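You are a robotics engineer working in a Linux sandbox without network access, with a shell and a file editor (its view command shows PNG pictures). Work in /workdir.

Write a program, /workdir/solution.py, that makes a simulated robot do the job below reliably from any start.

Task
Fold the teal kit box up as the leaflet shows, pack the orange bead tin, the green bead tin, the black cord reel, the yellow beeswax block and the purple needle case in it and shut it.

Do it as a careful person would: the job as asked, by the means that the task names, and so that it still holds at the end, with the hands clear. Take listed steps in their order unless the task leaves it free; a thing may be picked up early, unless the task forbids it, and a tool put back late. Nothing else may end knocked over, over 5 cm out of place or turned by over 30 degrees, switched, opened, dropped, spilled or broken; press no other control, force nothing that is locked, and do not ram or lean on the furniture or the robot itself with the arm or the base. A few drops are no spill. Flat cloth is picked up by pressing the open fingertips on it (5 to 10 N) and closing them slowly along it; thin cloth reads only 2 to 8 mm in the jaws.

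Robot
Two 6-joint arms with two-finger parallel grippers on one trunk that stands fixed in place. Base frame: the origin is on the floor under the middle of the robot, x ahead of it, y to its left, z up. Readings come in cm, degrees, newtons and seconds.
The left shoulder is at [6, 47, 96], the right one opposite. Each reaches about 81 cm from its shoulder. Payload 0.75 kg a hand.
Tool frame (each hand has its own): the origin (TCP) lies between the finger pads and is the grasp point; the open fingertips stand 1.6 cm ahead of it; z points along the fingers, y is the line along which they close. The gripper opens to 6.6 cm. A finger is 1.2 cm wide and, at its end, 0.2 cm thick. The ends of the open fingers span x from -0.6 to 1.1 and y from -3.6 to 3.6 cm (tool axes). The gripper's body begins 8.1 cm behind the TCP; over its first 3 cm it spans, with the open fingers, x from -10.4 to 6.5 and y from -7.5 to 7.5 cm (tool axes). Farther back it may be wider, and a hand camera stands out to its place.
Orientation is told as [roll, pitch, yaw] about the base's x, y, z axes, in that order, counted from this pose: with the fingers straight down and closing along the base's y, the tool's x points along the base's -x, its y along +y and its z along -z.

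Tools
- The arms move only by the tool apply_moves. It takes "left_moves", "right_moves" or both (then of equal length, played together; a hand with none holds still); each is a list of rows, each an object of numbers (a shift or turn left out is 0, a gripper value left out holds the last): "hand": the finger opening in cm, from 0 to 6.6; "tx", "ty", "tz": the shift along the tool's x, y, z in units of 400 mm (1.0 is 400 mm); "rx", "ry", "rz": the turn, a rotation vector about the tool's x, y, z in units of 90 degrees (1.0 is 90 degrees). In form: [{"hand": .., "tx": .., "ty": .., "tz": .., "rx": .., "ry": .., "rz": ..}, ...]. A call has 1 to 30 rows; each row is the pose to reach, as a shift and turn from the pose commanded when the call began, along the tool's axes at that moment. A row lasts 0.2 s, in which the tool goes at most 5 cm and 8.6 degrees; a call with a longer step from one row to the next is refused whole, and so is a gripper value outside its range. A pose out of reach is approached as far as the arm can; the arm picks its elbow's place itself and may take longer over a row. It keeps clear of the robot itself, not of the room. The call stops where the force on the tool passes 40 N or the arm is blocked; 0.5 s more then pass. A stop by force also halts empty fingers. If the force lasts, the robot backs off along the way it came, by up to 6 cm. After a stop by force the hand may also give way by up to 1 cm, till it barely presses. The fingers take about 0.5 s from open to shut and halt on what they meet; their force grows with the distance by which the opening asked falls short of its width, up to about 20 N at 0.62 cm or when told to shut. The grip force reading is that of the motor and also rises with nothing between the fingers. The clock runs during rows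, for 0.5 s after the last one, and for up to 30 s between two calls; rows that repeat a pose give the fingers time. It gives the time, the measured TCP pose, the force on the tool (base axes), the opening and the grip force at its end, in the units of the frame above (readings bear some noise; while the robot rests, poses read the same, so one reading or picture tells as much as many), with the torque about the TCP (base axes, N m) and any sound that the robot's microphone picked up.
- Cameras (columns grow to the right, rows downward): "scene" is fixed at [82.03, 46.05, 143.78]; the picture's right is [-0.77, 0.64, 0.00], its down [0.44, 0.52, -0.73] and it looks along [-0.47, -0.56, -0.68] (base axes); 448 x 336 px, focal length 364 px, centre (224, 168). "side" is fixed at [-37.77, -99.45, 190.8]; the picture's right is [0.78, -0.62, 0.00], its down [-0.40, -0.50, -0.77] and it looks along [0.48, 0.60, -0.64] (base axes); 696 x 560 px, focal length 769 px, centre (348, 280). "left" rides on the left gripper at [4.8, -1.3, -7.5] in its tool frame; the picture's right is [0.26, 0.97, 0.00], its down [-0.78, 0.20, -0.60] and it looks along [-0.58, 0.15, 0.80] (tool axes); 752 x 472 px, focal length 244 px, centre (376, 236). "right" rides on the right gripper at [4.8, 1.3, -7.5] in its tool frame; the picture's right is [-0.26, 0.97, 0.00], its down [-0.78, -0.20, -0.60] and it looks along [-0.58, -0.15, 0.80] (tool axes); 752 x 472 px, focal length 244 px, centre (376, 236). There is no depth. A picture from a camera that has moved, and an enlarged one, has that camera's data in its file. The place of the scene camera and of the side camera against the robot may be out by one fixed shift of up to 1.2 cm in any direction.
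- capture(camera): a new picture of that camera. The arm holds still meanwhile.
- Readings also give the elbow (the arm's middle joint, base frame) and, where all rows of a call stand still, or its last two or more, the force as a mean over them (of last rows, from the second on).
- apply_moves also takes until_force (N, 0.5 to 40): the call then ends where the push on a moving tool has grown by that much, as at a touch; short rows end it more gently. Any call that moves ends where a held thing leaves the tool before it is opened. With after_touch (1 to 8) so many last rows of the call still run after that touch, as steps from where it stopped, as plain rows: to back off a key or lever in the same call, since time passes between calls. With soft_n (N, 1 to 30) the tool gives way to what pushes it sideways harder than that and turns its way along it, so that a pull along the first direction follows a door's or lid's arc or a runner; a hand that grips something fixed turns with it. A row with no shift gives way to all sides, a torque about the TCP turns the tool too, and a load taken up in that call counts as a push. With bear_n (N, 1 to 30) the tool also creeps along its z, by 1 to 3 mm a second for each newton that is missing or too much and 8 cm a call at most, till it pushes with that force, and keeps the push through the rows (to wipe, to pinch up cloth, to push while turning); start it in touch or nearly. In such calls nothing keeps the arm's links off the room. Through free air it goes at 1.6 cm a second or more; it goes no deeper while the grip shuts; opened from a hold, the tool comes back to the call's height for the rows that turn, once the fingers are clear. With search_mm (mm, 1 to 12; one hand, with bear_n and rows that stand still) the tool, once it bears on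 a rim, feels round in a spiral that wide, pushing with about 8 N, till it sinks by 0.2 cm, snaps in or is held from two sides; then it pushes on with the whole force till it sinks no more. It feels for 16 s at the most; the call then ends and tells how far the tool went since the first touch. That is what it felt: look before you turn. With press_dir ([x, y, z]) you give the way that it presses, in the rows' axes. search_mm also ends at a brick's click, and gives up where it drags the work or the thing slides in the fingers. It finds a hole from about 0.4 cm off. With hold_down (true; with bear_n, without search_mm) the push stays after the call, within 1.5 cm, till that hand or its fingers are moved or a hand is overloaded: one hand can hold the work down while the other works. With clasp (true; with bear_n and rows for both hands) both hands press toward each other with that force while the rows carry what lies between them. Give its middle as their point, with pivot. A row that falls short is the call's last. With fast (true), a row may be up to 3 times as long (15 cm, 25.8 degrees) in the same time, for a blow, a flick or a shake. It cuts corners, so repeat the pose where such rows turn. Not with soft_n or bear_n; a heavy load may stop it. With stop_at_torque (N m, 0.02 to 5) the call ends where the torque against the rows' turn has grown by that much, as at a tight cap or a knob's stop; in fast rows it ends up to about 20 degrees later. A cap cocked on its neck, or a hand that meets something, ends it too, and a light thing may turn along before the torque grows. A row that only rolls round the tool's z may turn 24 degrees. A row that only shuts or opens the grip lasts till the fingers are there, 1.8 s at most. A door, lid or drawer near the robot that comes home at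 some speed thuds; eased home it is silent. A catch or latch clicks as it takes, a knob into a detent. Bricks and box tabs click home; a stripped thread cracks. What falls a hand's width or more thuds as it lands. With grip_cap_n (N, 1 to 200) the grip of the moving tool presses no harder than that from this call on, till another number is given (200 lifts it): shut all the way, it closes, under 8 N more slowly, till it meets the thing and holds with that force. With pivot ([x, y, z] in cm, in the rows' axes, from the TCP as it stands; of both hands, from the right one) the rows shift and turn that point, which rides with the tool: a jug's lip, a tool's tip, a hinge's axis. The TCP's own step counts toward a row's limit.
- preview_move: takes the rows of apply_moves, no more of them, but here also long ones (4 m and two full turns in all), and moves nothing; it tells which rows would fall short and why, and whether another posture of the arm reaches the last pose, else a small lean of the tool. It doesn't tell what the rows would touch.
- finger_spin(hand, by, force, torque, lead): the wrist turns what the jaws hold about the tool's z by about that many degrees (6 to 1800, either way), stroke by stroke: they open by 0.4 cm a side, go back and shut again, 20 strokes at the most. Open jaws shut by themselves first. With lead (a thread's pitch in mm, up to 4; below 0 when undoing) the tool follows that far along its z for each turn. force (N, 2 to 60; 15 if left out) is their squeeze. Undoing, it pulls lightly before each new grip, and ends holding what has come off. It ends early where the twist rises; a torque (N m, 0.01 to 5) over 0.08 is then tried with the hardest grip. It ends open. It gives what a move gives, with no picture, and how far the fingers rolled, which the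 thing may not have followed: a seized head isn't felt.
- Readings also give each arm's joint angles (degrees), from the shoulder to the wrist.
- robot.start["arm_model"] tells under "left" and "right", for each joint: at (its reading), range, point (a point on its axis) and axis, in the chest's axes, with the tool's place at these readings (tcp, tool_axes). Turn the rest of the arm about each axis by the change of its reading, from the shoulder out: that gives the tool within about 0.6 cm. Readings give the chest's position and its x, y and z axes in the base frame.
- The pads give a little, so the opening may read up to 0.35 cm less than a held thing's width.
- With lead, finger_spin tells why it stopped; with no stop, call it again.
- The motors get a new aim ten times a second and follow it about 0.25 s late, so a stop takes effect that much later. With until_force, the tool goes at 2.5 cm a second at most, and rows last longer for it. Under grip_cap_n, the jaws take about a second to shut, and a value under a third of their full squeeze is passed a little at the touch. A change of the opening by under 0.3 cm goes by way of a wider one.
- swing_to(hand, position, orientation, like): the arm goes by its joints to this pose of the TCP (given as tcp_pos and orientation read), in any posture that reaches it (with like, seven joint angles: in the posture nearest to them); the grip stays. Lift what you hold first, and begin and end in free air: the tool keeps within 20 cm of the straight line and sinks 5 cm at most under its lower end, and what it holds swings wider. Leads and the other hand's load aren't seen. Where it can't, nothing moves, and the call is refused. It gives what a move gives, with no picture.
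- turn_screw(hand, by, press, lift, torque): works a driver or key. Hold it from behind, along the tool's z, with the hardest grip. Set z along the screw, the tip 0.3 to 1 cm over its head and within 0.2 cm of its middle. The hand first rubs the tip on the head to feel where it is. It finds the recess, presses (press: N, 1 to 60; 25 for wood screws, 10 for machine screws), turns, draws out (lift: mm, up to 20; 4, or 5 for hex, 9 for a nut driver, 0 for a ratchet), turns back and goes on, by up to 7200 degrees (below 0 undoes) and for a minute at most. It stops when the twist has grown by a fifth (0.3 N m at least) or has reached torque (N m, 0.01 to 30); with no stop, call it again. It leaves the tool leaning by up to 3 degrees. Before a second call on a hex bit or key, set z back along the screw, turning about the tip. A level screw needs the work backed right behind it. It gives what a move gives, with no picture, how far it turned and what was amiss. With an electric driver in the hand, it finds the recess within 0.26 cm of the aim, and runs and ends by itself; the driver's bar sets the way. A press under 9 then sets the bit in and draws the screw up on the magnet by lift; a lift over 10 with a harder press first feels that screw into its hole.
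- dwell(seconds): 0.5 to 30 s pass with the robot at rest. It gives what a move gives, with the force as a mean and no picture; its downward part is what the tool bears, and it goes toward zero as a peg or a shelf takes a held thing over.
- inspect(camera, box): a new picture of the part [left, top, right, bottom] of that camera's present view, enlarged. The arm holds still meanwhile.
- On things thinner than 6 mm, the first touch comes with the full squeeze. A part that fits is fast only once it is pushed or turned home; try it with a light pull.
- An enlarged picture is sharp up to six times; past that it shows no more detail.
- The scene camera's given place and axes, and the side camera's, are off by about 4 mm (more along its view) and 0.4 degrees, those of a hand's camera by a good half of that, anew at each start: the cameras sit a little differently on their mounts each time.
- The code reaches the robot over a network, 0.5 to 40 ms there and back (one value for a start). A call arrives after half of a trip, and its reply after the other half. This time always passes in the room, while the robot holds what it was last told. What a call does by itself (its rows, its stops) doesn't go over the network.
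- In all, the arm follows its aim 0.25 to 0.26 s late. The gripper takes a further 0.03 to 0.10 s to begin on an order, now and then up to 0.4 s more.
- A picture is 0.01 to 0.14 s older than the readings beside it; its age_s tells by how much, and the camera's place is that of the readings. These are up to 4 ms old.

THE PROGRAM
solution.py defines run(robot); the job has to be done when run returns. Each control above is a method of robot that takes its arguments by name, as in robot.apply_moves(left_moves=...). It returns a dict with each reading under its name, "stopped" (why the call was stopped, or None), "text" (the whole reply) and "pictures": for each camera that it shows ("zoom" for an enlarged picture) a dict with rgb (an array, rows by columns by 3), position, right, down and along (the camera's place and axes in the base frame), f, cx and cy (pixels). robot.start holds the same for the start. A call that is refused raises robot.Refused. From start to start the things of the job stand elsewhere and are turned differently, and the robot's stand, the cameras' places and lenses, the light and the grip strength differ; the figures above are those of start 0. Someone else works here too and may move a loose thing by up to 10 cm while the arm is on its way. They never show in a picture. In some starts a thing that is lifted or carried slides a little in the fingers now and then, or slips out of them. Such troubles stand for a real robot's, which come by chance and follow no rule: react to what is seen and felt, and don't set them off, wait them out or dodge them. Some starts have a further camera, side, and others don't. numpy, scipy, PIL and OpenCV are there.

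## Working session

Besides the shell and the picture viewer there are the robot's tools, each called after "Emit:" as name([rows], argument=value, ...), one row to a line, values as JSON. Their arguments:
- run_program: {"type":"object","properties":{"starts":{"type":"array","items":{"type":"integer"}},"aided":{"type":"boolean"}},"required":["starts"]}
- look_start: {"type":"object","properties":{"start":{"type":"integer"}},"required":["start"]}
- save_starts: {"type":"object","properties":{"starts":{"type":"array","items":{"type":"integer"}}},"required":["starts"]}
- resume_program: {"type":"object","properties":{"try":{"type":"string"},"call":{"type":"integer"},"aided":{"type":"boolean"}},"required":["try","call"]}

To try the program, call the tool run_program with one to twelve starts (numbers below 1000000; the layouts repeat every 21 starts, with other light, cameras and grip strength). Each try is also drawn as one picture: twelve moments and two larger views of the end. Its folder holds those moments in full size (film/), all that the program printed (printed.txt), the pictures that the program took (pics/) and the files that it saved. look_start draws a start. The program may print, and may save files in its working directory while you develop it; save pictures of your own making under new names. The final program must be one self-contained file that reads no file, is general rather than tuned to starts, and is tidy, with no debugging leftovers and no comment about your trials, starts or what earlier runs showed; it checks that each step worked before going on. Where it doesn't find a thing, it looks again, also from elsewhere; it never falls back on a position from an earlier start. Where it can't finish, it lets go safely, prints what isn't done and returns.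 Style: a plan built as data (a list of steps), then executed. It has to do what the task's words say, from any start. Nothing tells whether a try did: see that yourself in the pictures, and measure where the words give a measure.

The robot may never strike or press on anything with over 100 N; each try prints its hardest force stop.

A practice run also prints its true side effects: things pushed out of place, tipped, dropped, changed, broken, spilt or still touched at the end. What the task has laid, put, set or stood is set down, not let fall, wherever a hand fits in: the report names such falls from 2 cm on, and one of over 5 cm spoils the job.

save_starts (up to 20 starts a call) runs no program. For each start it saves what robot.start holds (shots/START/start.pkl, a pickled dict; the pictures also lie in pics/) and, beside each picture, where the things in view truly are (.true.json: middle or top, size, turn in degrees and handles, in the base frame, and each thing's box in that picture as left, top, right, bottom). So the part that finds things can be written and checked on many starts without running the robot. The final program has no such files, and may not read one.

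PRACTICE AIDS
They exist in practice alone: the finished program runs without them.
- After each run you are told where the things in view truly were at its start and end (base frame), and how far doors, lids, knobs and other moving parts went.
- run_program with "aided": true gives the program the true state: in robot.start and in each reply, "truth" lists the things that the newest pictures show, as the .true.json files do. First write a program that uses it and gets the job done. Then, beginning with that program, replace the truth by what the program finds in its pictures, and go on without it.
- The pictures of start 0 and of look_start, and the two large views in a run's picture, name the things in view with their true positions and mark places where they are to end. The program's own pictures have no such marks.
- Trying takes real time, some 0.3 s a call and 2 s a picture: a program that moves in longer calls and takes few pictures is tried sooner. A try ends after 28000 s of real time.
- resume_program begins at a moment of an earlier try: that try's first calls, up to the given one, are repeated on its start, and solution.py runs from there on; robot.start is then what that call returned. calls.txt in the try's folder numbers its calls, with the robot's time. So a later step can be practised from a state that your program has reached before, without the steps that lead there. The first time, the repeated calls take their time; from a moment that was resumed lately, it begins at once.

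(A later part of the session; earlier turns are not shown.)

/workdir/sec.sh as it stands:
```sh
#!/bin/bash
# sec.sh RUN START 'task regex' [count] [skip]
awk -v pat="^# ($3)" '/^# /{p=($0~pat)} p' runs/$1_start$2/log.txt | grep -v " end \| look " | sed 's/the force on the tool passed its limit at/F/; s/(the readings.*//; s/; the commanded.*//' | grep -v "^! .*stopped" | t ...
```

Emit:
run_program(starts=[9,0,4,2,1,3], aided=true)

```text
start 9: the program ran to its end; ended at 916 s after 538 calls; force stops 7, the hardest at 43 N; side effects: none; picture: runs/089_start9/film.png
truly, at the start (base frame, cm): teal kit box middle [37.9, 7.4, 74.1], turned -82.0 degrees; orange bead tin middle [39.0, -19.6, 75.0], turned 92.0 degrees; teal kit box inside top [38.1, 7.4, 74.3], turned -82.0 degrees; green bead tin middle [28.4, -14.0, 75.0], turned 93.0 degrees; black cord reel middle [47.0, -20.6, 75.1], turned -157.0 degrees; yellow beeswax block middle [52.5, -11.2, 74.9], turned -32.0 degrees; purple needle case middle [38.1, -11.8, 74.8], turned -72.0 degrees; teal kit box front wall middle [29.4, 6.2, 74.1], turned to -0.0 degrees (shut 90.0, open 0.0); teal kit box wall top middle [27.0, 5.8, 74.1], turned to -0.0 degrees (shut 90.0, open 0.0); teal kit box right side middle [39.4, -3.4, 74.1], turned to 0.0 degrees (shut 90.0, open 0.0); teal kit box inner wall middle [24.5, 5.5, 74.1], turned to 0.0 degrees (shut 90.0, open 0.0); teal kit box right front ear middle [30.7, -4.5, 74.1], turned to -0.0 degrees (shut 90.0, open 0.0); teal kit box back wall middle [46.4, 8.5, 74.1], turned to -0.0 degrees (shut 90.0, open 0.0); teal kit box left side middle [36.4, 18.1, 74.1], turned to 0.0 degrees (shut 90.0, open 0.0); teal kit box left front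 ear middle [27.7, 16.8, 74.1], turned to -0.0 degrees (shut 90.0, open 0.0); teal kit box right back ear middle [47.8, -2.2, 74.1], turned to 0.0 degrees (shut 90.0, open 0.0)
truly, at the end (base frame, cm): teal kit box middle [37.1, 12.7, 74.2], turned 143.0 degrees; orange bead tin middle [39.0, -19.6, 75.0], turned 92.0 degrees; teal kit box inside top [37.0, 12.6, 74.3], turned 143.0 degrees; green bead tin middle [28.4, -14.0, 75.0], turned 93.0 degrees; black cord reel middle [47.0, -20.6, 75.1], turned -157.0 degrees; yellow beeswax block middle [52.5, -11.2, 74.9], turned -32.0 degrees; purple needle case middle [38.1, -11.8, 74.8], turned -72.0 degrees; teal kit box inner wall middle [41.6, 18.7, 79.6], turned to 31.6 degrees (shut 90.0, open 0.0); teal kit box wall top middle [42.6, 20.0, 77.8], turned to 52.9 degrees (shut 90.0, open 0.0); teal kit box right front ear middle [36.0, 21.6, 76.6], turned to 82.0 degrees (shut 90.0, open 0.0); teal kit box right side middle [30.0, 18.0, 76.3], turned to 83.8 degrees (shut 90.0, open 0.0); teal kit box front wall middle [41.8, 19.0, 75.8], turned to 50.4 degrees (shut 90.0, open 0.0); teal kit box left front ear middle [46.0, 14.2, 76.6], turned to 82.0 degrees (shut 90.0, open 0.0); teal kit box right back ear middle [24.6, 11.5, 76.2], turned to -11.1 degrees (shut 90.0, open 0.0); teal kit box left side middle [44.2, 7.4, 76.3], turned to 83.8 degrees (shut 90.0, open 0.0); teal kit box back wall middle [32.0, 5.9, 74.2], turned to -0.0 degrees (shut 90.0, open 0.0)
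truly, parts that move: teal kit box front wall turns from 90 (shut) to 0 (open) degrees: -0 at the start, -0.4 to 90.8 on the way, 50.4 at the end; teal kit box wall top turns from 90 (shut) to 0 (open) degrees: -0 at the start, -0.1 to 101.8 on the way, 52.9 at the end; teal kit box right side turns from 90 (shut) to 0 (open) degrees: 0 at the start, 0 to 145.3 on the way, 83.8 at the end; teal kit box inner wall turns from 90 (shut) to 0 (open) degrees: 0 at the start, -2.7 to 58.8 on the way, 31.6 at the end; teal kit box right front ear turns from 90 (shut) to 0 (open) degrees: -0 at the start, -26.3 to 137.8 on the way, 82 at the end; teal kit box back wall turns from 90 (shut) to 0 (open) degrees: -0 at the start, -1.3 to 1.3 on the way, -0 at the end; teal kit box left side turns from 90 (shut) to 0 (open) degrees: 0 at the start, 0 to 143.6 on the way, 83.8 at the end; teal kit box left front ear turns from 90 (shut) to 0 (open) degrees: -0 at the start, -21.4 to 146.2 on the way, 82 at the end
LS28 LS69 LS79 LS86 RS6 RS7 RS34 RS68 RS77 RS86 RF75 LF81 WT0 WT13 WT26 WT50 FW29 ! IW5 ! IW7 ! IW5 ! IW4 ! IW24 ! IW24 ! IW58 TROUBLE the inner wall doesn't stay as it should | calls 538 t 916 real 736 cpu 27

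start 0: the program ran to its end; ended at 788 s after 477 calls; force stops 9, the hardest at 47 N; side effects: none; picture: runs/089_start0/film.png
truly, at the start (base frame, cm): teal kit box middle [37.9, 0.2, 74.1], turned 14.0 degrees; orange bead tin middle [43.3, -22.2, 75.0], turned -88.0 degrees; teal kit box inside top [37.8, 0.3, 74.3], turned 14.0 degrees; green bead tin middle [33.0, -22.5, 75.0], turned 96.0 degrees; black cord reel middle [53.1, -14.1, 75.1], turned 121.0 degrees; yellow beeswax block middle [50.8, -20.9, 74.9], turned -136.0 degrees; purple needle case middle [59.8, -14.3, 74.8], turned 33.0 degrees; teal kit box back wall middle [35.8, 8.5, 74.1], turned to -0.0 degrees (shut 90.0, open 0.0); teal kit box lid middle [33.8, 16.3, 74.1], turned to -0.0 degrees (shut 90.0, open 0.0); teal kit box left back ear middle [25.3, 5.7, 74.1], turned to 0.0 degrees (shut 90.0, open 0.0); teal kit box left lid wing middle [24.2, 14.1, 74.1], turned to 0.0 degrees (shut 90.0, open 0.0); teal kit box right back ear middle [46.2, 11.1, 74.1], turned to 0.0 degrees (shut 90.0, open 0.0); teal kit box left side middle [27.4, -2.5, 74.1], turned to 0.0 degrees (shut 90.0, open 0.0); teal kit box right lid wing middle [43.2, 19.0, 74.1], turned to 0.0 degrees (shut 90.0, open 0.0); teal kit box right side middle [48.4, 2.8, 74.1], turned to 0.0 degrees (shut 90.0, open 0.0); teal kit box lid flap middle [31.9, 23.6, 74.1], turned to 0.0 degrees (shut 90.0, open 0.0)
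truly, at the end (base frame, cm): teal kit box middle [37.8, 4.3, 74.2], turned -180.0 degrees; orange bead tin middle [43.3, -23.4, 75.0], turned -88.0 degrees; teal kit box inside top [37.8, 4.2, 74.3], turned -180.0 degrees; green bead tin middle [33.0, -23.5, 75.0], turned 99.0 degrees; black cord reel middle [53.1, -14.1, 75.1], turned 121.0 degrees; yellow beeswax block middle [50.8, -20.9, 74.9], turned -136.0 degrees; purple needle case middle [59.8, -14.3, 74.8], turned 33.0 degrees; teal kit box inner wall middle [37.7, 12.1, 79.9], turned to 15.0 degrees (shut 90.0, open 0.0); teal kit box wall top middle [37.7, 13.3, 77.8], turned to 56.0 degrees (shut 90.0, open 0.0); teal kit box front wall middle [37.7, 12.1, 75.8], turned to 51.2 degrees (shut 90.0, open 0.0); teal kit box left front ear middle [44.1, 10.9, 76.7], turned to 80.1 degrees (shut 90.0, open 0.0); teal kit box right side middle [28.8, 4.3, 76.3], turned to 81.8 degrees (shut 90.0, open 0.0); teal kit box left side middle [46.8, 4.4, 76.3], turned to 81.2 degrees (shut 90.0, open 0.0); teal kit box right back ear middle [28.2, -4.1, 76.2], turned to -17.0 degrees (shut 90.0, open 0.0); teal kit box left back ear middle [47.3, -4.1, 76.2], turned to -10.5 degrees (shut 90.0, open 0.0); teal kit box back wall middle [37.8, -4.2, 74.2], turned to 0.0 degrees (shut 90.0, open 0.0)
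truly, parts that move: teal kit box back wall turns from 90 (shut) to 0 (open) degrees: -0 at the start, -0.1 to 1.4 on the way, 0 at the end; teal kit box lid turns from 90 (shut) to 0 (open) degrees: -0 at the start, -0.5 to 0.1 on the way, -0.1 at the end; teal kit box left back ear turns from 90 (shut) to 0 (open) degrees: 0 at the start, -28.8 to 0.3 on the way, -10.5 at the end; teal kit box left lid wing turns from 90 (shut) to 0 (open) degrees: 0 at the start, 0 to 0.3 on the way, 0.3 at the end; teal kit box right back ear turns from 90 (shut) to 0 (open) degrees: 0 at the start, -41.9 to 0.4 on the way, -17 at the end; teal kit box left side turns from 90 (shut) to 0 (open) degrees: 0 at the start, 0 to 146.9 on the way, 81.2 at the end; teal kit box right lid wing turns from 90 (shut) to 0 (open) degrees: 0 at the start, -0.1 to 0.2 on the way, 0.2 at the end; teal kit box right side turns from 90 (shut) to 0 (open) degrees: 0 at the start, 0 to 150 on the way, 81.8 at the end
LS15 LS34 LS68 LS84 RS19 RS44 RS66 RS85 LF79 ! RF4 ! RF4 RF81 WT6 WT17 WT30 WT59 FW34 ! IW27 ! IW28 ! IW33 ! IW45 ! IW46 ! IW101 ! IW102 TROUBLE the inner wall doesn't stay as it should | calls 477 t 788 real 628 cpu 23

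start 4: the program ran to its end; ended at 674 s after 403 calls; force stops 2, the hardest at 44 N; side effects: none; picture: runs/089_start4/film.png
truly, at the start (base frame, cm): teal kit box middle [38.5, 36.5, 74.1], turned -134.0 degrees; orange bead tin middle [29.8, 1.4, 75.0], turned 157.0 degrees; teal kit box inside top [38.7, 36.4, 74.3], turned -134.0 degrees; green bead tin middle [28.3, 9.5, 75.0], turned -92.0 degrees; black cord reel middle [48.3, -4.1, 75.1], turned -46.0 degrees; yellow beeswax block middle [39.0, 2.6, 74.9], turned 6.0 degrees; purple needle case middle [55.3, -0.4, 74.8], turned -23.0 degrees; teal kit box right side middle [31.0, 28.8, 74.1], turned to 0.0 degrees (shut 90.0, open 0.0); teal kit box right back ear middle [37.1, 22.9, 74.1], turned to 0.0 degrees (shut 90.0, open 0.0); teal kit box back wall middle [44.7, 30.6, 74.1], turned to -0.0 degrees (shut 90.0, open 0.0); teal kit box right front ear middle [24.7, 34.9, 74.1], turned to -0.0 degrees (shut 90.0, open 0.0); teal kit box front wall middle [32.4, 42.5, 74.1], turned to -0.0 degrees (shut 90.0, open 0.0); teal kit box wall top middle [30.6, 44.2, 74.1], turned to -0.0 degrees (shut 90.0, open 0.0); teal kit box inner wall middle [28.8, 45.9, 74.1], turned to -0.0 degrees (shut 90.0, open 0.0); teal kit box right lid wing middle [43.8, 17.7, 74.1], turned to 0.0 degrees (shut 90.0, open 0.0); teal kit box lid middle [50.5, 24.9, 74.1], turned to -0.0 degrees (shut 90.0, open 0.0)
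truly, at the end (base frame, cm): teal kit box middle [33.2, 4.0, 74.1], turned 179.0 degrees; orange bead tin middle [31.1, 63.0, 75.0], turned 157.0 degrees; teal kit box inside top [33.2, 3.8, 74.3], turned 179.0 degrees; green bead tin middle [31.0, 55.6, 75.0], turned -95.0 degrees; black cord reel middle [48.3, -4.1, 75.1], turned -46.0 degrees; yellow beeswax block middle [58.3, 8.0, 74.9], turned -45.0 degrees; purple needle case middle [55.3, -0.4, 74.8], turned -23.0 degrees; teal kit box wall top middle [33.3, 10.1, 78.5], turned to 80.7 degrees (shut 90.0, open 0.0); teal kit box inner wall middle [33.3, 9.7, 76.4], turned to 98.2 degrees (shut 90.0, open 0.0); teal kit box right front ear middle [27.3, 10.2, 76.4], turned to 89.5 degrees (shut 90.0, open 0.0); teal kit box front wall middle [33.3, 10.4, 76.3], turned to 89.4 degrees (shut 90.0, open 0.0); teal kit box right side middle [24.5, 4.1, 76.3], turned to 88.7 degrees (shut 90.0, open 0.0); teal kit box left front ear middle [39.2, 10.0, 76.3], turned to 89.5 degrees (shut 90.0, open 0.0); teal kit box left side middle [41.9, 3.9, 76.3], turned to 89.4 degrees (shut 90.0, open 0.0); teal kit box right back ear middle [24.1, -4.4, 76.3], turned to -6.5 degrees (shut 90.0, open 0.0); teal kit box left back ear middle [42.2, -4.6, 76.3], turned to -10.0 degrees (shut 90.0, open 0.0)
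truly, parts that move: teal kit box right side turns from 90 (shut) to 0 (open) degrees: 0 at the start, 0 to 143.7 on the way, 88.7 at the end; teal kit box right back ear turns from 90 (shut) to 0 (open) degrees: 0 at the start, -22.3 to 0.1 on the way, -6.5 at the end; teal kit box back wall turns from 90 (shut) to 0 (open) degrees: -0 at the start, -0.2 to 2.3 on the way, 0.3 at the end; teal kit box right front ear turns from 90 (shut) to 0 (open) degrees: -0 at the start, -22.3 to 142.2 on the way, 89.5 at the end; teal kit box front wall turns from 90 (shut) to 0 (open) degrees: -0 at the start, -0.2 to 91.4 on the way, 89.4 at the end; teal kit box wall top turns from 90 (shut) to 0 (open) degrees: -0 at the start, -0.1 to 116.6 on the way, 80.7 at the end; teal kit box inner wall turns from 90 (shut) to 0 (open) degrees: -0 at the start, -1.6 to 109.3 on the way, 98.2 at the end; teal kit box right lid wing turns from 90 (shut) to 0 (open) degrees: 0 at the start, 0 to 0.2 on the way, 0.2 at the end
RS31 RS68 RS82 LS22 LS68 LS76 LS84 LF75 RF80 WT8 WT22 WT59 ! FW27 ! IW9 IW-1 TROUBLE the box can't be made out | calls 403 t 674 real 559 cpu 49

start 2: the program ran to its end; ended at 681 s after 399 calls; force stops 2, the hardest at 44 N; side effects: none; picture: runs/089_start2/film.png
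truly, at the start (base frame, cm): teal kit box middle [54.6, 20.0, 74.1], turned -4.0 degrees; orange bead tin middle [29.2, 11.8, 75.0], turned -96.0 degrees; teal kit box inside top [54.6, 20.1, 74.3], turned -4.0 degrees; green bead tin middle [53.6, -4.0, 75.0], turned -1.0 degrees; black cord reel middle [39.8, 2.6, 75.1], turned -77.0 degrees; yellow beeswax block middle [33.5, -2.6, 74.9], turned 101.0 degrees; purple needle case middle [43.0, -4.3, 74.8], turned 33.0 degrees; teal kit box left front ear middle [43.2, 11.9, 74.1], turned to -0.0 degrees (shut 90.0, open 0.0); teal kit box inner wall middle [53.6, 6.5, 74.1], turned to 0.0 degrees (shut 90.0, open 0.0); teal kit box left side middle [43.8, 20.7, 74.1], turned to 0.0 degrees (shut 90.0, open 0.0); teal kit box wall top middle [53.8, 8.9, 74.1], turned to 0.0 degrees (shut 90.0, open 0.0); teal kit box left back ear middle [44.4, 29.2, 74.1], turned to 0.0 degrees (shut 90.0, open 0.0); teal kit box front wall middle [54.0, 11.4, 74.1], turned to -0.0 degrees (shut 90.0, open 0.0); teal kit box left lid wing middle [46.0, 37.5, 74.1], turned to 0.0 degrees (shut 90.0, open 0.0); teal kit box back wall middle [55.1, 28.5, 74.1], turned to -0.0 degrees (shut 90.0, open 0.0); teal kit box right front ear middle [64.7, 10.4, 74.1], turned to -0.0 degrees (shut 90.0, open 0.0)
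truly, at the end (base frame, cm): teal kit box middle [33.7, 16.3, 74.1], turned 150.0 degrees; orange bead tin middle [31.7, 55.1, 75.0], turned -103.0 degrees; teal kit box inside top [33.6, 16.2, 74.3], turned 150.0 degrees; green bead tin middle [53.6, -4.0, 75.0], turned -1.0 degrees; black cord reel middle [47.8, -4.9, 75.1], turned -102.0 degrees; yellow beeswax block middle [34.5, 62.6, 74.9], turned 136.0 degrees; purple needle case middle [43.0, -4.3, 74.8], turned 33.0 degrees; teal kit box wall top middle [36.8, 21.6, 78.5], turned to 80.7 degrees (shut 90.0, open 0.0); teal kit box inner wall middle [36.6, 21.3, 76.4], turned to 98.3 degrees (shut 90.0, open 0.0); teal kit box front wall middle [37.0, 21.9, 76.3], turned to 89.4 degrees (shut 90.0, open 0.0); teal kit box right front ear middle [31.7, 24.6, 76.3], turned to 89.5 degrees (shut 90.0, open 0.0); teal kit box left front ear middle [41.9, 18.6, 76.3], turned to 89.5 degrees (shut 90.0, open 0.0); teal kit box right side middle [26.2, 20.7, 76.3], turned to 89.7 degrees (shut 90.0, open 0.0); teal kit box left side middle [41.2, 12.0, 76.3], turned to 89.9 degrees (shut 90.0, open 0.0); teal kit box right back ear middle [21.7, 13.5, 76.3], turned to -8.5 degrees (shut 90.0, open 0.0); teal kit box left back ear middle [37.3, 4.4, 76.3], turned to -9.6 degrees (shut 90.0, open 0.0)
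truly, parts that move: teal kit box left front ear turns from 90 (shut) to 0 (open) degrees: -0 at the start, -30.7 to 137.9 on the way, 89.5 at the end; teal kit box inner wall turns from 90 (shut) to 0 (open) degrees: 0 at the start, -5.1 to 109.9 on the way, 98.3 at the end; teal kit box left side turns from 90 (shut) to 0 (open) degrees: 0 at the start, -0.3 to 147 on the way, 89.9 at the end; teal kit box wall top turns from 90 (shut) to 0 (open) degrees: 0 at the start, -0.1 to 116.8 on the way, 80.7 at the end; teal kit box left back ear turns from 90 (shut) to 0 (open) degrees: 0 at the start, -30.8 to 0.2 on the way, -9.6 at the end; teal kit box front wall turns from 90 (shut) to 0 (open) degrees: -0 at the start, -0.2 to 91.9 on the way, 89.4 at the end; teal kit box left lid wing turns from 90 (shut) to 0 (open) degrees: 0 at the start, 0 to 0.2 on the way, 0.2 at the end; teal kit box back wall turns from 90 (shut) to 0 (open) degrees: -0 at the start, -0.2 to 2.5 on the way, 0.1 at the end
LS29 LS67 LS82 RS27 RS68 RS62 RS85 ! LF-0 LF76 RF82 WT10 WT25 WT57 FW29 ! IW19 IW96 | calls 399 t 681 real 540 cpu 33

start 1: the program ran to its end; ended at 992 s after 593 calls; force stops 4, the hardest at 50 N; side effects: none; picture: runs/089_start1/film.png
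truly, at the start (base frame, cm): teal kit box middle [31.9, 10.4, 74.1], turned -104.0 degrees; orange bead tin middle [30.4, -9.5, 75.0], turned -111.0 degrees; teal kit box inside top [32.1, 10.3, 74.3], turned -104.0 degrees; green bead tin middle [55.3, -7.0, 75.0], turned -37.0 degrees; black cord reel middle [32.2, -19.2, 75.1], turned 147.0 degrees; yellow beeswax block middle [44.5, -14.8, 74.9], turned 66.0 degrees; purple needle case middle [53.3, -18.5, 74.8], turned -16.0 degrees; teal kit box left side middle [34.5, 20.9, 74.1], turned to 0.0 degrees (shut 90.0, open 0.0); teal kit box back wall middle [40.3, 8.4, 74.1], turned to -0.0 degrees (shut 90.0, open 0.0); teal kit box front wall middle [23.6, 12.4, 74.1], turned to -0.0 degrees (shut 90.0, open 0.0); teal kit box left back ear middle [42.7, 18.9, 74.1], turned to 0.0 degrees (shut 90.0, open 0.0); teal kit box wall top middle [21.2, 13.0, 74.1], turned to -0.0 degrees (shut 90.0, open 0.0); teal kit box left front ear middle [25.9, 22.9, 74.1], turned to -0.0 degrees (shut 90.0, open 0.0); teal kit box right side middle [29.4, -0.2, 74.1], turned to 0.0 degrees (shut 90.0, open 0.0); teal kit box inner wall middle [18.8, 13.5, 74.1], turned to -0.0 degrees (shut 90.0, open 0.0); teal kit box right back ear middle [37.7, -2.1, 74.1], turned to 0.0 degrees (shut 90.0, open 0.0)
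truly, at the end (base frame, cm): teal kit box middle [42.2, 15.1, 74.1], turned 140.0 degrees; orange bead tin middle [32.1, 55.7, 75.0], turned -112.0 degrees; teal kit box inside top [42.1, 15.0, 74.3], turned 140.0 degrees; green bead tin middle [55.3, -7.0, 75.0], turned -37.0 degrees; black cord reel middle [32.2, -19.2, 75.1], turned 147.0 degrees; yellow beeswax block middle [44.5, -14.8, 74.9], turned 66.0 degrees; purple needle case middle [53.3, -18.5, 74.8], turned -16.0 degrees; teal kit box inner wall middle [46.8, 20.5, 78.9], turned to 77.6 degrees (shut 90.0, open 0.0); teal kit box wall top middle [48.1, 22.0, 77.9], turned to 32.6 degrees (shut 90.0, open 0.0); teal kit box right front ear middle [41.6, 24.0, 76.5], turned to 82.8 degrees (shut 90.0, open 0.0); teal kit box right side middle [35.4, 20.8, 76.3], turned to 84.5 degrees (shut 90.0, open 0.0); teal kit box front wall middle [47.2, 21.0, 75.9], turned to 51.7 degrees (shut 90.0, open 0.0); teal kit box left front ear middle [51.1, 16.0, 76.6], turned to 81.5 degrees (shut 90.0, open 0.0); teal kit box left side middle [49.0, 9.3, 76.3], turned to 82.7 degrees (shut 90.0, open 0.0); teal kit box right back ear middle [29.7, 14.6, 76.2], turned to -8.0 degrees (shut 90.0, open 0.0); teal kit box left back ear middle [43.8, 2.6, 76.2], turned to -9.3 degrees (shut 90.0, open 0.0)
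truly, parts that move: teal kit box left side turns from 90 (shut) to 0 (open) degrees: 0 at the start, 0 to 145.6 on the way, 82.7 at the end; teal kit box back wall turns from 90 (shut) to 0 (open) degrees: -0 at the start, -0.5 to 3.4 on the way, 0.1 at the end; teal kit box front wall turns from 90 (shut) to 0 (open) degrees: -0 at the start, -3.4 to 90.9 on the way, 51.7 at the end; teal kit box left back ear turns from 90 (shut) to 0 (open) degrees: 0 at the start, -26 to 0.2 on the way, -9.3 at the end; teal kit box wall top turns from 90 (shut) to 0 (open) degrees: -0 at the start, -0.1 to 60.2 on the way, 32.6 at the end; teal kit box left front ear turns from 90 (shut) to 0 (open) degrees: -0 at the start, -26.1 to 143.6 on the way, 81.5 at the end; teal kit box right side turns from 90 (shut) to 0 (open) degrees: 0 at the start, 0 to 143.3 on the way, 84.5 at the end; teal kit box inner wall turns from 90 (shut) to 0 (open) degrees: -0 at the start, -0.6 to 130.9 on the way, 77.6 at the end
! LS0 LS23 LS68 LS83 RS21 RS68 RS78 RS84 ! LF4 LF81 RF79 WT12 WT20 WT71 FW22 IW62 ! IW61 IW63 ! IW63 IW67 IW68 IW66 TROUBLE the inner wall doesn't stay as it should | calls 593 t 992 real 850 cpu 19

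start 3: the program ran to its end; ended at 592 s after 361 calls; force stops 1, the hardest at 40 N; side effects: none; picture: runs/089_start3/film.png
truly, at the start (base frame, cm): teal kit box middle [35.6, 11.0, 74.1], turned -89.0 degrees; orange bead tin middle [34.8, -16.9, 75.0], turned -18.0 degrees; teal kit box inside top [35.8, 11.0, 74.3], turned -89.0 degrees; green bead tin middle [42.7, -15.4, 75.0], turned -104.0 degrees; black cord reel middle [27.5, -23.8, 75.1], turned -6.0 degrees; yellow beeswax block middle [47.7, -5.3, 74.9], turned -157.0 degrees; purple needle case middle [58.3, -11.0, 74.8], turned -4.0 degrees; teal kit box right side middle [35.8, 0.2, 74.1], turned to 0.0 degrees (shut 90.0, open 0.0); teal kit box front wall middle [27.1, 10.8, 74.1], turned to -0.0 degrees (shut 90.0, open 0.0); teal kit box wall top middle [24.6, 10.8, 74.1], turned to -0.0 degrees (shut 90.0, open 0.0); teal kit box right front ear middle [27.1, 0.0, 74.1], turned to -0.0 degrees (shut 90.0, open 0.0); teal kit box back wall middle [44.2, 11.2, 74.1], turned to -0.0 degrees (shut 90.0, open 0.0); teal kit box inner wall middle [22.1, 10.7, 74.1], turned to 0.0 degrees (shut 90.0, open 0.0); teal kit box right back ear middle [44.3, 0.4, 74.1], turned to 0.0 degrees (shut 90.0, open 0.0); teal kit box left side middle [35.4, 21.8, 74.1], turned to 0.0 degrees (shut 90.0, open 0.0); teal kit box left front ear middle [26.7, 21.6, 74.1], turned to -0.0 degrees (shut 90.0, open 0.0)
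truly, at the end (base frame, cm): teal kit box middle [36.9, 10.3, 74.1], turned 142.0 degrees; orange bead tin middle [34.8, -16.9, 75.0], turned -18.0 degrees; teal kit box inside top [36.8, 10.2, 74.3], turned 142.0 degrees; green bead tin middle [42.7, -15.4, 75.0], turned -104.0 degrees; black cord reel middle [27.5, -23.8, 75.1], turned -6.0 degrees; yellow beeswax block middle [47.7, -5.3, 74.9], turned -157.0 degrees; purple needle case middle [58.3, -11.0, 74.8], turned -4.0 degrees; teal kit box right back ear middle [24.6, 9.2, 76.3], turned to -10.2 degrees (shut 90.0, open 0.0); teal kit box back wall middle [31.7, 3.6, 74.2], turned to 0.0 degrees (shut 90.0, open 0.0); teal kit box left back ear middle [38.9, -2.0, 76.3], turned to -10.5 degrees (shut 90.0, open 0.0); teal kit box right side middle [30.1, 15.7, 76.3], turned to 89.9 degrees (shut 90.0, open 0.0); teal kit box wall top middle [40.7, 15.1, 78.5], turned to 84.1 degrees (shut 90.0, open 0.0); teal kit box lid middle [26.7, -2.8, 74.2], turned to -0.0 degrees (shut 90.0, open 0.0); teal kit box left side middle [43.7, 5.0, 76.3], turned to 90.3 degrees (shut 90.0, open 0.0); teal kit box inner wall middle [40.5, 14.8, 76.4], turned to 94.9 degrees (shut 90.0, open 0.0); teal kit box right lid wing middle [18.8, 3.0, 74.2], turned to 0.4 degrees (shut 90.0, open 0.0)
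truly, parts that move: teal kit box right side turns from 90 (shut) to 0 (open) degrees: 0 at the start, 0 to 146.7 on the way, 89.9 at the end; teal kit box front wall turns from 90 (shut) to 0 (open) degrees: -0 at the start, -0.4 to 89.7 on the way, 89.3 at the end; teal kit box wall top turns from 90 (shut) to 0 (open) degrees: -0 at the start, -0 to 122.9 on the way, 84.1 at the end; teal kit box right front ear turns from 90 (shut) to 0 (open) degrees: -0 at the start, -28.6 to 132.8 on the way, 89.5 at the end; teal kit box back wall turns from 90 (shut) to 0 (open) degrees: -0 at the start, -0.3 to 1 on the way, 0 at the end; teal kit box inner wall turns from 90 (shut) to 0 (open) degrees: 0 at the start, -4.3 to 107 on the way, 94.9 at the end; teal kit box right back ear turns from 90 (shut) to 0 (open) degrees: 0 at the start, -28.5 to 0.8 on the way, -10.2 at the end; teal kit box left side turns from 90 (shut) to 0 (open) degrees: 0 at the start, 0 to 146.9 on the way, 90.3 at the end
LS19 LS69 LS84 RS5 RS6 RS28 RS68 RS84 LF79 RF72 WT5 WT21 WT28 WT64 FW28 ! IW-6 IW96 | calls 361 t 592 real 487 cpu 25
```

```bash
cd /workdir; cat > iw.sh <<'E'
#!/bin/bash
# iw.sh RUN START attempts
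./sec.sh $1 $2 'inner wall' 900 | awk -v m=${3:-1} -v k=${4:-1} '/^# /{n++} n>=k&&n<=m' | grep -v "carry\|aside\|measured\|route\|held thing\|dragged" | sed 's/^ *[0-9]* //; s/@.*//; s/\[\[\([-0-9.,]*\)\],\[\([-0-9.,]*\)\]\]/(\1 \2)/; s/ | / /; s/  */ /g; s/\([0-9]\.[0-9]\)[0-9]/\1/g'
E
chmod +x iw.sh; ./iw.sh 089 9 2; ./iw.sh 089 0 1; ./iw.sh 089 3 2
```

```text
# inner wall call 335 t=633
hold [-0.3,-0.2,-0.3] 30.9 w3.5 g0 F31/1 FW27 WT54 IW1 
upright (-3.0,8.0 1.0,2.8) LS81 LF85 RS76 RF84 w6.6 g0 F-2/32 FW72 WT54 IW1 
roll 133.0 LS81 LF84 RS77 RF83 3 (-2.2,6.7 1.6,4.0) w4.7 g20 F14/30 FW68 WT72 IW3 
roll 105.9 LS81 LF81 RS77 RF78 6 (-1.0,6.8 2.4,3.6) w4.7 g21 F13/31 FW55 WT76 IW4 
roll 68.6 LS81 LF80 RS77 RF75 9 (0.5,7.3 2.9,3.2) w4.7 g20 F11/32 FW47 WT66 IW4 
STOP stopped in row 2 (right hand): F 40 N 
= est FW43 WT46 IW5 LS80 LF89 RS77 RF75 
= tru FW41 WT53 LS80 LF80 LB-9 RS76 RF73 RB-11 
# inner wall call 366 t=675
hold [-0.1,-0.2,-0.3] 31.4 w3.5 g0 F31/2 FW40 WT53 IW-1 
upright (-3.4,8.0 0.6,2.7) LS80 LF87 RS76 RF87 w6.6 g1 F-5/32 FW80 WT53 IW-1 
roll 139.9 LS80 LF87 RS76 RF89 3 (-3.0,6.9 0.7,4.3) w4.6 g15 F14/31 FW79 WT61 IW5 
roll 118.7 LS80 LF82 RS76 RF81 6 (-1.5,6.7 2.0,3.9) w4.6 g16 F14/32 FW60 WT77 IW4 
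roll 82.8 LS80 LF80 RS76 RF78 9 (-0.1,7.1 2.7,3.5) w4.6 g16 F13/32 FW50 WT74 IW4 
roll 50.3 LS80 LF80 RS76 RF74 12 (2.0,7.7 3.1,3.2) w4.6 g15 F12/34 FW43 WT59 IW2 
STOP stopped in row 2 (right hand): F 40 N 
= est FW45 WT46 IW7 LS79 LF90 RS78 RF75 
= tru FW43 WT54 LS80 LF80 LB-8 RS77 RF73 RB-11 
# inner wall call 309 t=550
hold [-0.0,-0.1,-0.3] 30.9 w3.5 g0 F31/1 FW32 WT59 IW-1 
upright (-2.9,8.0 1.0,2.8) LS78 LF85 RS77 RF85 w6.6 g0 F-4/33 FW74 WT59 IW-1 
roll 165.4 LS84 LF103 RS84 RF104 3 (-3.3,5.5 0.3,3.0) w4.4 g0 F-2/33 FW90 WT72 IW3 
roll 196.8 LS91 LF94 RS91 RF94 3 (-3.3,3.8 0.5,1.7) w4.4 g1 F-0/32 FW87 WT96 IW8 
STOP stopped in row 2 (right hand): F 40 N 
= est FW51 WT44 IW27 LS84 LF94 RS85 RF94 
= tru FW48 WT64 IW7 LS84 LF82 LB-10 RS85 RF83 RB-17 
# inner wall call 298 t=495
hold [-0.0,-0.2,-0.4] 33.0 w3.5 g0 F33/2 FW28 WT69 IW0 
upright (-3.0,8.1 0.9,2.9) LS80 LF93 RS73 RF97 w6.6 g0 F-3/34 FW82 WT62 IW0 
STOP stopped in row 2 (right hand): F 40 N 
= est FW43 WT53 IW-6 LS80 LF78 LB-12 RS76 RF72 RB-12 
= tru FW44 WT66 LS79 LF77 LB-10 RS76 RF72 RB-10 
# inner wall call 316 t=522
hold [-0.0,-0.5,-0.4] 33.8 w3.5 g0 F34/2 FW43 WT66 IW1 
upright (-3.4,8.0 0.6,2.8) LS77 LF89 RS76 RF93 w6.6 g0 F-5/33 FW79 WT64 IW1 
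roll 163.9 LS83 LF102 RS76 RF105 3 (-3.4,5.6 0.1,3.1) w4.4 g0 F-4/33 FW88 WT72 IW2 
roll 193.3 LS90 LF94 RS76 RF93 3 (-3.4,4.0 0.4,1.8) w4.4 g1 F1/32 FW84 WT96 IW7 
roll 212.9 LS91 LF91 RS76 RF89 3 (-3.3,2.8 0.2,1.4) w3.8 g2 F5/32 FW86 WT91 IW32 
roll 231.8 LS91 LF90 RS76 RF90 3 (-2.6,1.9 0.1,1.1) w2.9 g2 F4/32 FW88 WT98 IW44 
narrow (-2.8,0.4 0.1,0.1) LS91 LF90 RS76 RF90 w2.9 g2 F2/32 FW88 WT98 IW53 
squeeze (-2.2,0.2 0.1,0.2) w2.4 g19 F-2/31 FW88 WT97 IW61 
lift (-2.0,0.9 0.1,0.2) w2.2 g17 F2/29 FW88 WT95 IW63 
rock (-2.0,0.7 0.1,0.7) w2.2 g20 F11/30 FW88 WT95 IW64 
lift (-1.8,1.3 0.1,0.6) w2.0 g17 F7/30 FW88 WT94 IW66 
rock (-1.8,0.9 0.2,0.9) w2.1 g18 F13/30 FW88 WT94 IW66 
lift (-1.7,1.2 0.1,0.6) w2.0 g17 F6/30 FW88 WT92 IW68 
rock (-1.8,0.9 0.2,0.9) w2.0 g17 F13/29 FW88 WT91 IW69 
lift (-1.3,1.1 0.2,0.5) w1.6 g19 F5/28 FW89 WT76 IW94 
rock (-1.2,0.6 0.2,0.6) w1.5 g16 F7/28 FW89 WT75 IW95 
lift (-1.3,0.7 0.2,0.2) w1.6 g19 F2/26 FW89 WT70 IW100 
rock (-1.1,0.4 0.3,0.3) w1.4 g14 F6/27 FW89 WT73 IW100 
lift (-1.3,0.6 0.3,0.0) w1.7 g20 F-1/25 FW90 WT72 IW107 
heard click, click
rock (-0.5,0.1 0.3,0.1) w0.8 g20 F0/26 FW90 WT84 IW97 
= est FW90 WT83 IW96 LS91 LF82 LB-12 RS90 RF83 RB-10 
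= tru FW89 WT84 IW95 LS90 LF90 LB-10 RS90 RF90 RB-10 
```

```bash
cd /workdir; ./sec.sh 089 1 'wall top' 60 | grep -v "route\|aside\|carry\|measured\|dragged\|held thing" | sed 's/^ *[0-9]* //; s/@.*//; s/ L[SF].*//' | tail -n +8; ./iw.sh 089 4 2 2; grep "look" runs/089_start4/log.txt | tail -12 | cut -c1-60 | paste -sd';'; ./iw.sh 089 2 2 2 | cut -c1-75
```

```text
# wall top call 247 t=442
shut [[-1.88,0.26],[3.58,0.03]] w5.46 g11 F20/0 | FW-0 WT8 IW11 
tilt [[-0.75,0.4],[2.04,3.01]] w3.82 g0 F31/0 | FW-0 WT11 IW52 
= est WT20 IW8
= tru WT8 IW25
# wall top call 264 t=474
shut [[-1.78,0.27],[3.6,0.26]] w5.38 g3 F15/-1 | FW-0 WT13 IW30 
stroke 2.09 [[-1.02,0.35],[0.16,1.45]] w1.62 g0 F18/-0 | FW-0 WT15 IW114 
= est WT71 IW1
= tru WT12 IW65
# inner wall call 331 t=569
hold [-0.1,-0.2,-0.1] 32.7 w3.4 g0 F33/2 FW42 WT59 IW1 
upright (-3.5,8.4 0.5,3.3) LS75 LF93 RS78 RF90 w6.5 g2 F-5/34 FW81 WT59 IW1 
roll 160.9 LS81 LF101 RS82 RF98 3 (-3.3,5.7 0.3,3.2) w4.4 g0 F-4/33 FW86 WT70 IW2 
roll 186.9 LS89 LF89 RS89 RF89 3 (-2.8,4.4 1.0,2.3) w4.4 g0 F6/34 FW76 WT96 IW6 
roll 202.6 LS90 LF91 RS90 RF91 3 (-2.8,3.7 0.8,2.1) w4.0 g1 F12/33 FW77 WT83 IW32 
roll 217.3 LS90 LF89 RS90 RF89 3 (-2.6,3.1 0.4,2.0) w3.2 g8 F12/33 FW86 WT70 IW69 
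roll 240.8 LS89 LF90 RS89 RF90 3 (-2.0,1.9 0.5,1.2) w2.6 g2 F4/32 FW88 WT93 IW58 
narrow (-2.3,0.2 0.2,0.0) LS90 LF90 RS90 RF90 w2.6 g1 F1/32 FW88 WT97 IW61 
squeeze (-0.6,0.1 0.1,0.1) w0.8 g33 F4/31 FW90 WT71 IW109 
ease (-0.7,0.1 0.1,0.1) w0.8 g9 F-10/30 FW90 WT77 IW103 
heard click, click
rock (-0.6,0.1 0.2,0.1) w0.8 g10 F7/30 FW90 WT81 IW100 
= est FW49 WT51 LID-1 LS78 LF74 LB-11 RS82 RF79 RB-7 
= tru FW89 WT81 IW98 LS89 LF90 LB-10 RS89 RF90 RB-6 
TROUBLE the box can't be made out
  375 look 0 0.65 [0.57,1.0,1.0] w6.59 g0 F-4/4 | FW89 WT81 ;  377 look 1 0.65 [0.3,0.99,1.0] w6.59 g0 F-1/2 | FW89 WT81 ;  379 look 2 0.61 [0.26,0.72,0.71] w6.59 g0 F-2/2 | FW89 WT8;  381 look 3 0.55 [0.26,0.98,1.0] w6.59 g0 F3/2 | FW89 WT81 ;  384 look 0 0.58 [0.59,1.0,1.0] w6.59 g0 F2/1 | FW89 WT81 I;  386 look 1 0.61 [0.3,0.99,1.0] w6.59 g0 F0/1 | FW89 WT81 I;  388 look 2 0.55 [0.29,0.99,1.0] w6.59 g0 F-1/1 | FW89 WT81;  390 look 3 0.57 [0.35,0.75,0.73] w6.59 g0 F4/0 | FW89 WT81;  393 look 0 0.69 [0.4,1.0,1.0] w6.59 g0 F1/0 | FW89 WT81 IW;  395 look 1 0.61 [0.31,0.99,1.0] w6.59 g0 F-0/1 | FW89 WT81;  397 look 2 0.53 [0.28,0.97,1.0] w6.59 g0 F-4/1 | FW89 WT81;  399 look 3 0.53 [0.3,0.98,1.0] w6.59 g0 F2/1 | FW89 WT81 I
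# inner wall call 332 t=581
hold [0.0,-0.4,-0.5] 29.9 w3.5 g0 F30/1 FW44 WT66 IW1 
upright (-3.3,8.0 0.7,2.8) LS69 LF105 RS80 RF96 w6.5 g0 F-7/31 FW86 WT59 IW
roll 163.5 LS79 LF115 RS80 RF106 3 (-3.2,5.5 0.4,3.1) w4.4 g1 F-2/28 FW92 W
roll 189.7 LS90 LF103 RS80 RF97 3 (-3.2,4.2 0.6,2.1) w4.4 g0 F1/30 FW88 WT9
roll 213.6 LS92 LF92 RS80 RF90 3 (-3.1,2.9 0.7,1.3) w4.2 g4 F1/30 FW88 WT98
roll 237.1 LS92 LF90 RS80 RF90 3 (-2.2,1.9 0.5,1.1) w2.9 g5 F2/29 FW88 WT98
narrow (-2.3,0.2 0.5,0.0) LS92 LF90 RS90 RF90 w2.8 g4 F-1/29 FW88 WT98 IW54
squeeze (-1.8,0.2 0.5,0.2) w2.3 g32 F1/30 FW88 WT96 IW62 
lift (-1.1,0.4 0.4,-0.0) w1.6 g33 F-2/28 FW89 WT69 IW102 
rock (-0.2,0.1 0.5,0.1) w0.8 g22 F-1/29 FW90 WT70 IW110 
ease (-0.3,0.1 0.5,0.1) w0.8 g23 F-9/28 FW90 WT70 IW110 
rock (-0.2,0.0 0.6,0.1) w0.8 g22 F10/28 FW90 WT75 IW105 
ease (-0.2,0.0 0.5,0.0) w0.8 g23 F-7/29 FW90 WT75 IW105 
rock (-0.2,0.1 0.6,0.1) w0.8 g23 F8/28 FW90 WT78 IW102 
ease (-0.2,0.1 0.5,0.0) w0.8 g22 F-8/29 FW90 WT78 IW102 
heard click, click
rock (-0.1,0.1 0.6,0.1) w0.8 g22 F7/29 FW90 WT80 IW100 
= est FW90 WT83 IW96 FL-1 LS89 LF86 LB-11 LW1 RS91 RF88 RB-8 RW-2 
= tru FW89 WT81 IW98 LS90 LF90 LB-10 RS90 RF90 RB-8 
```

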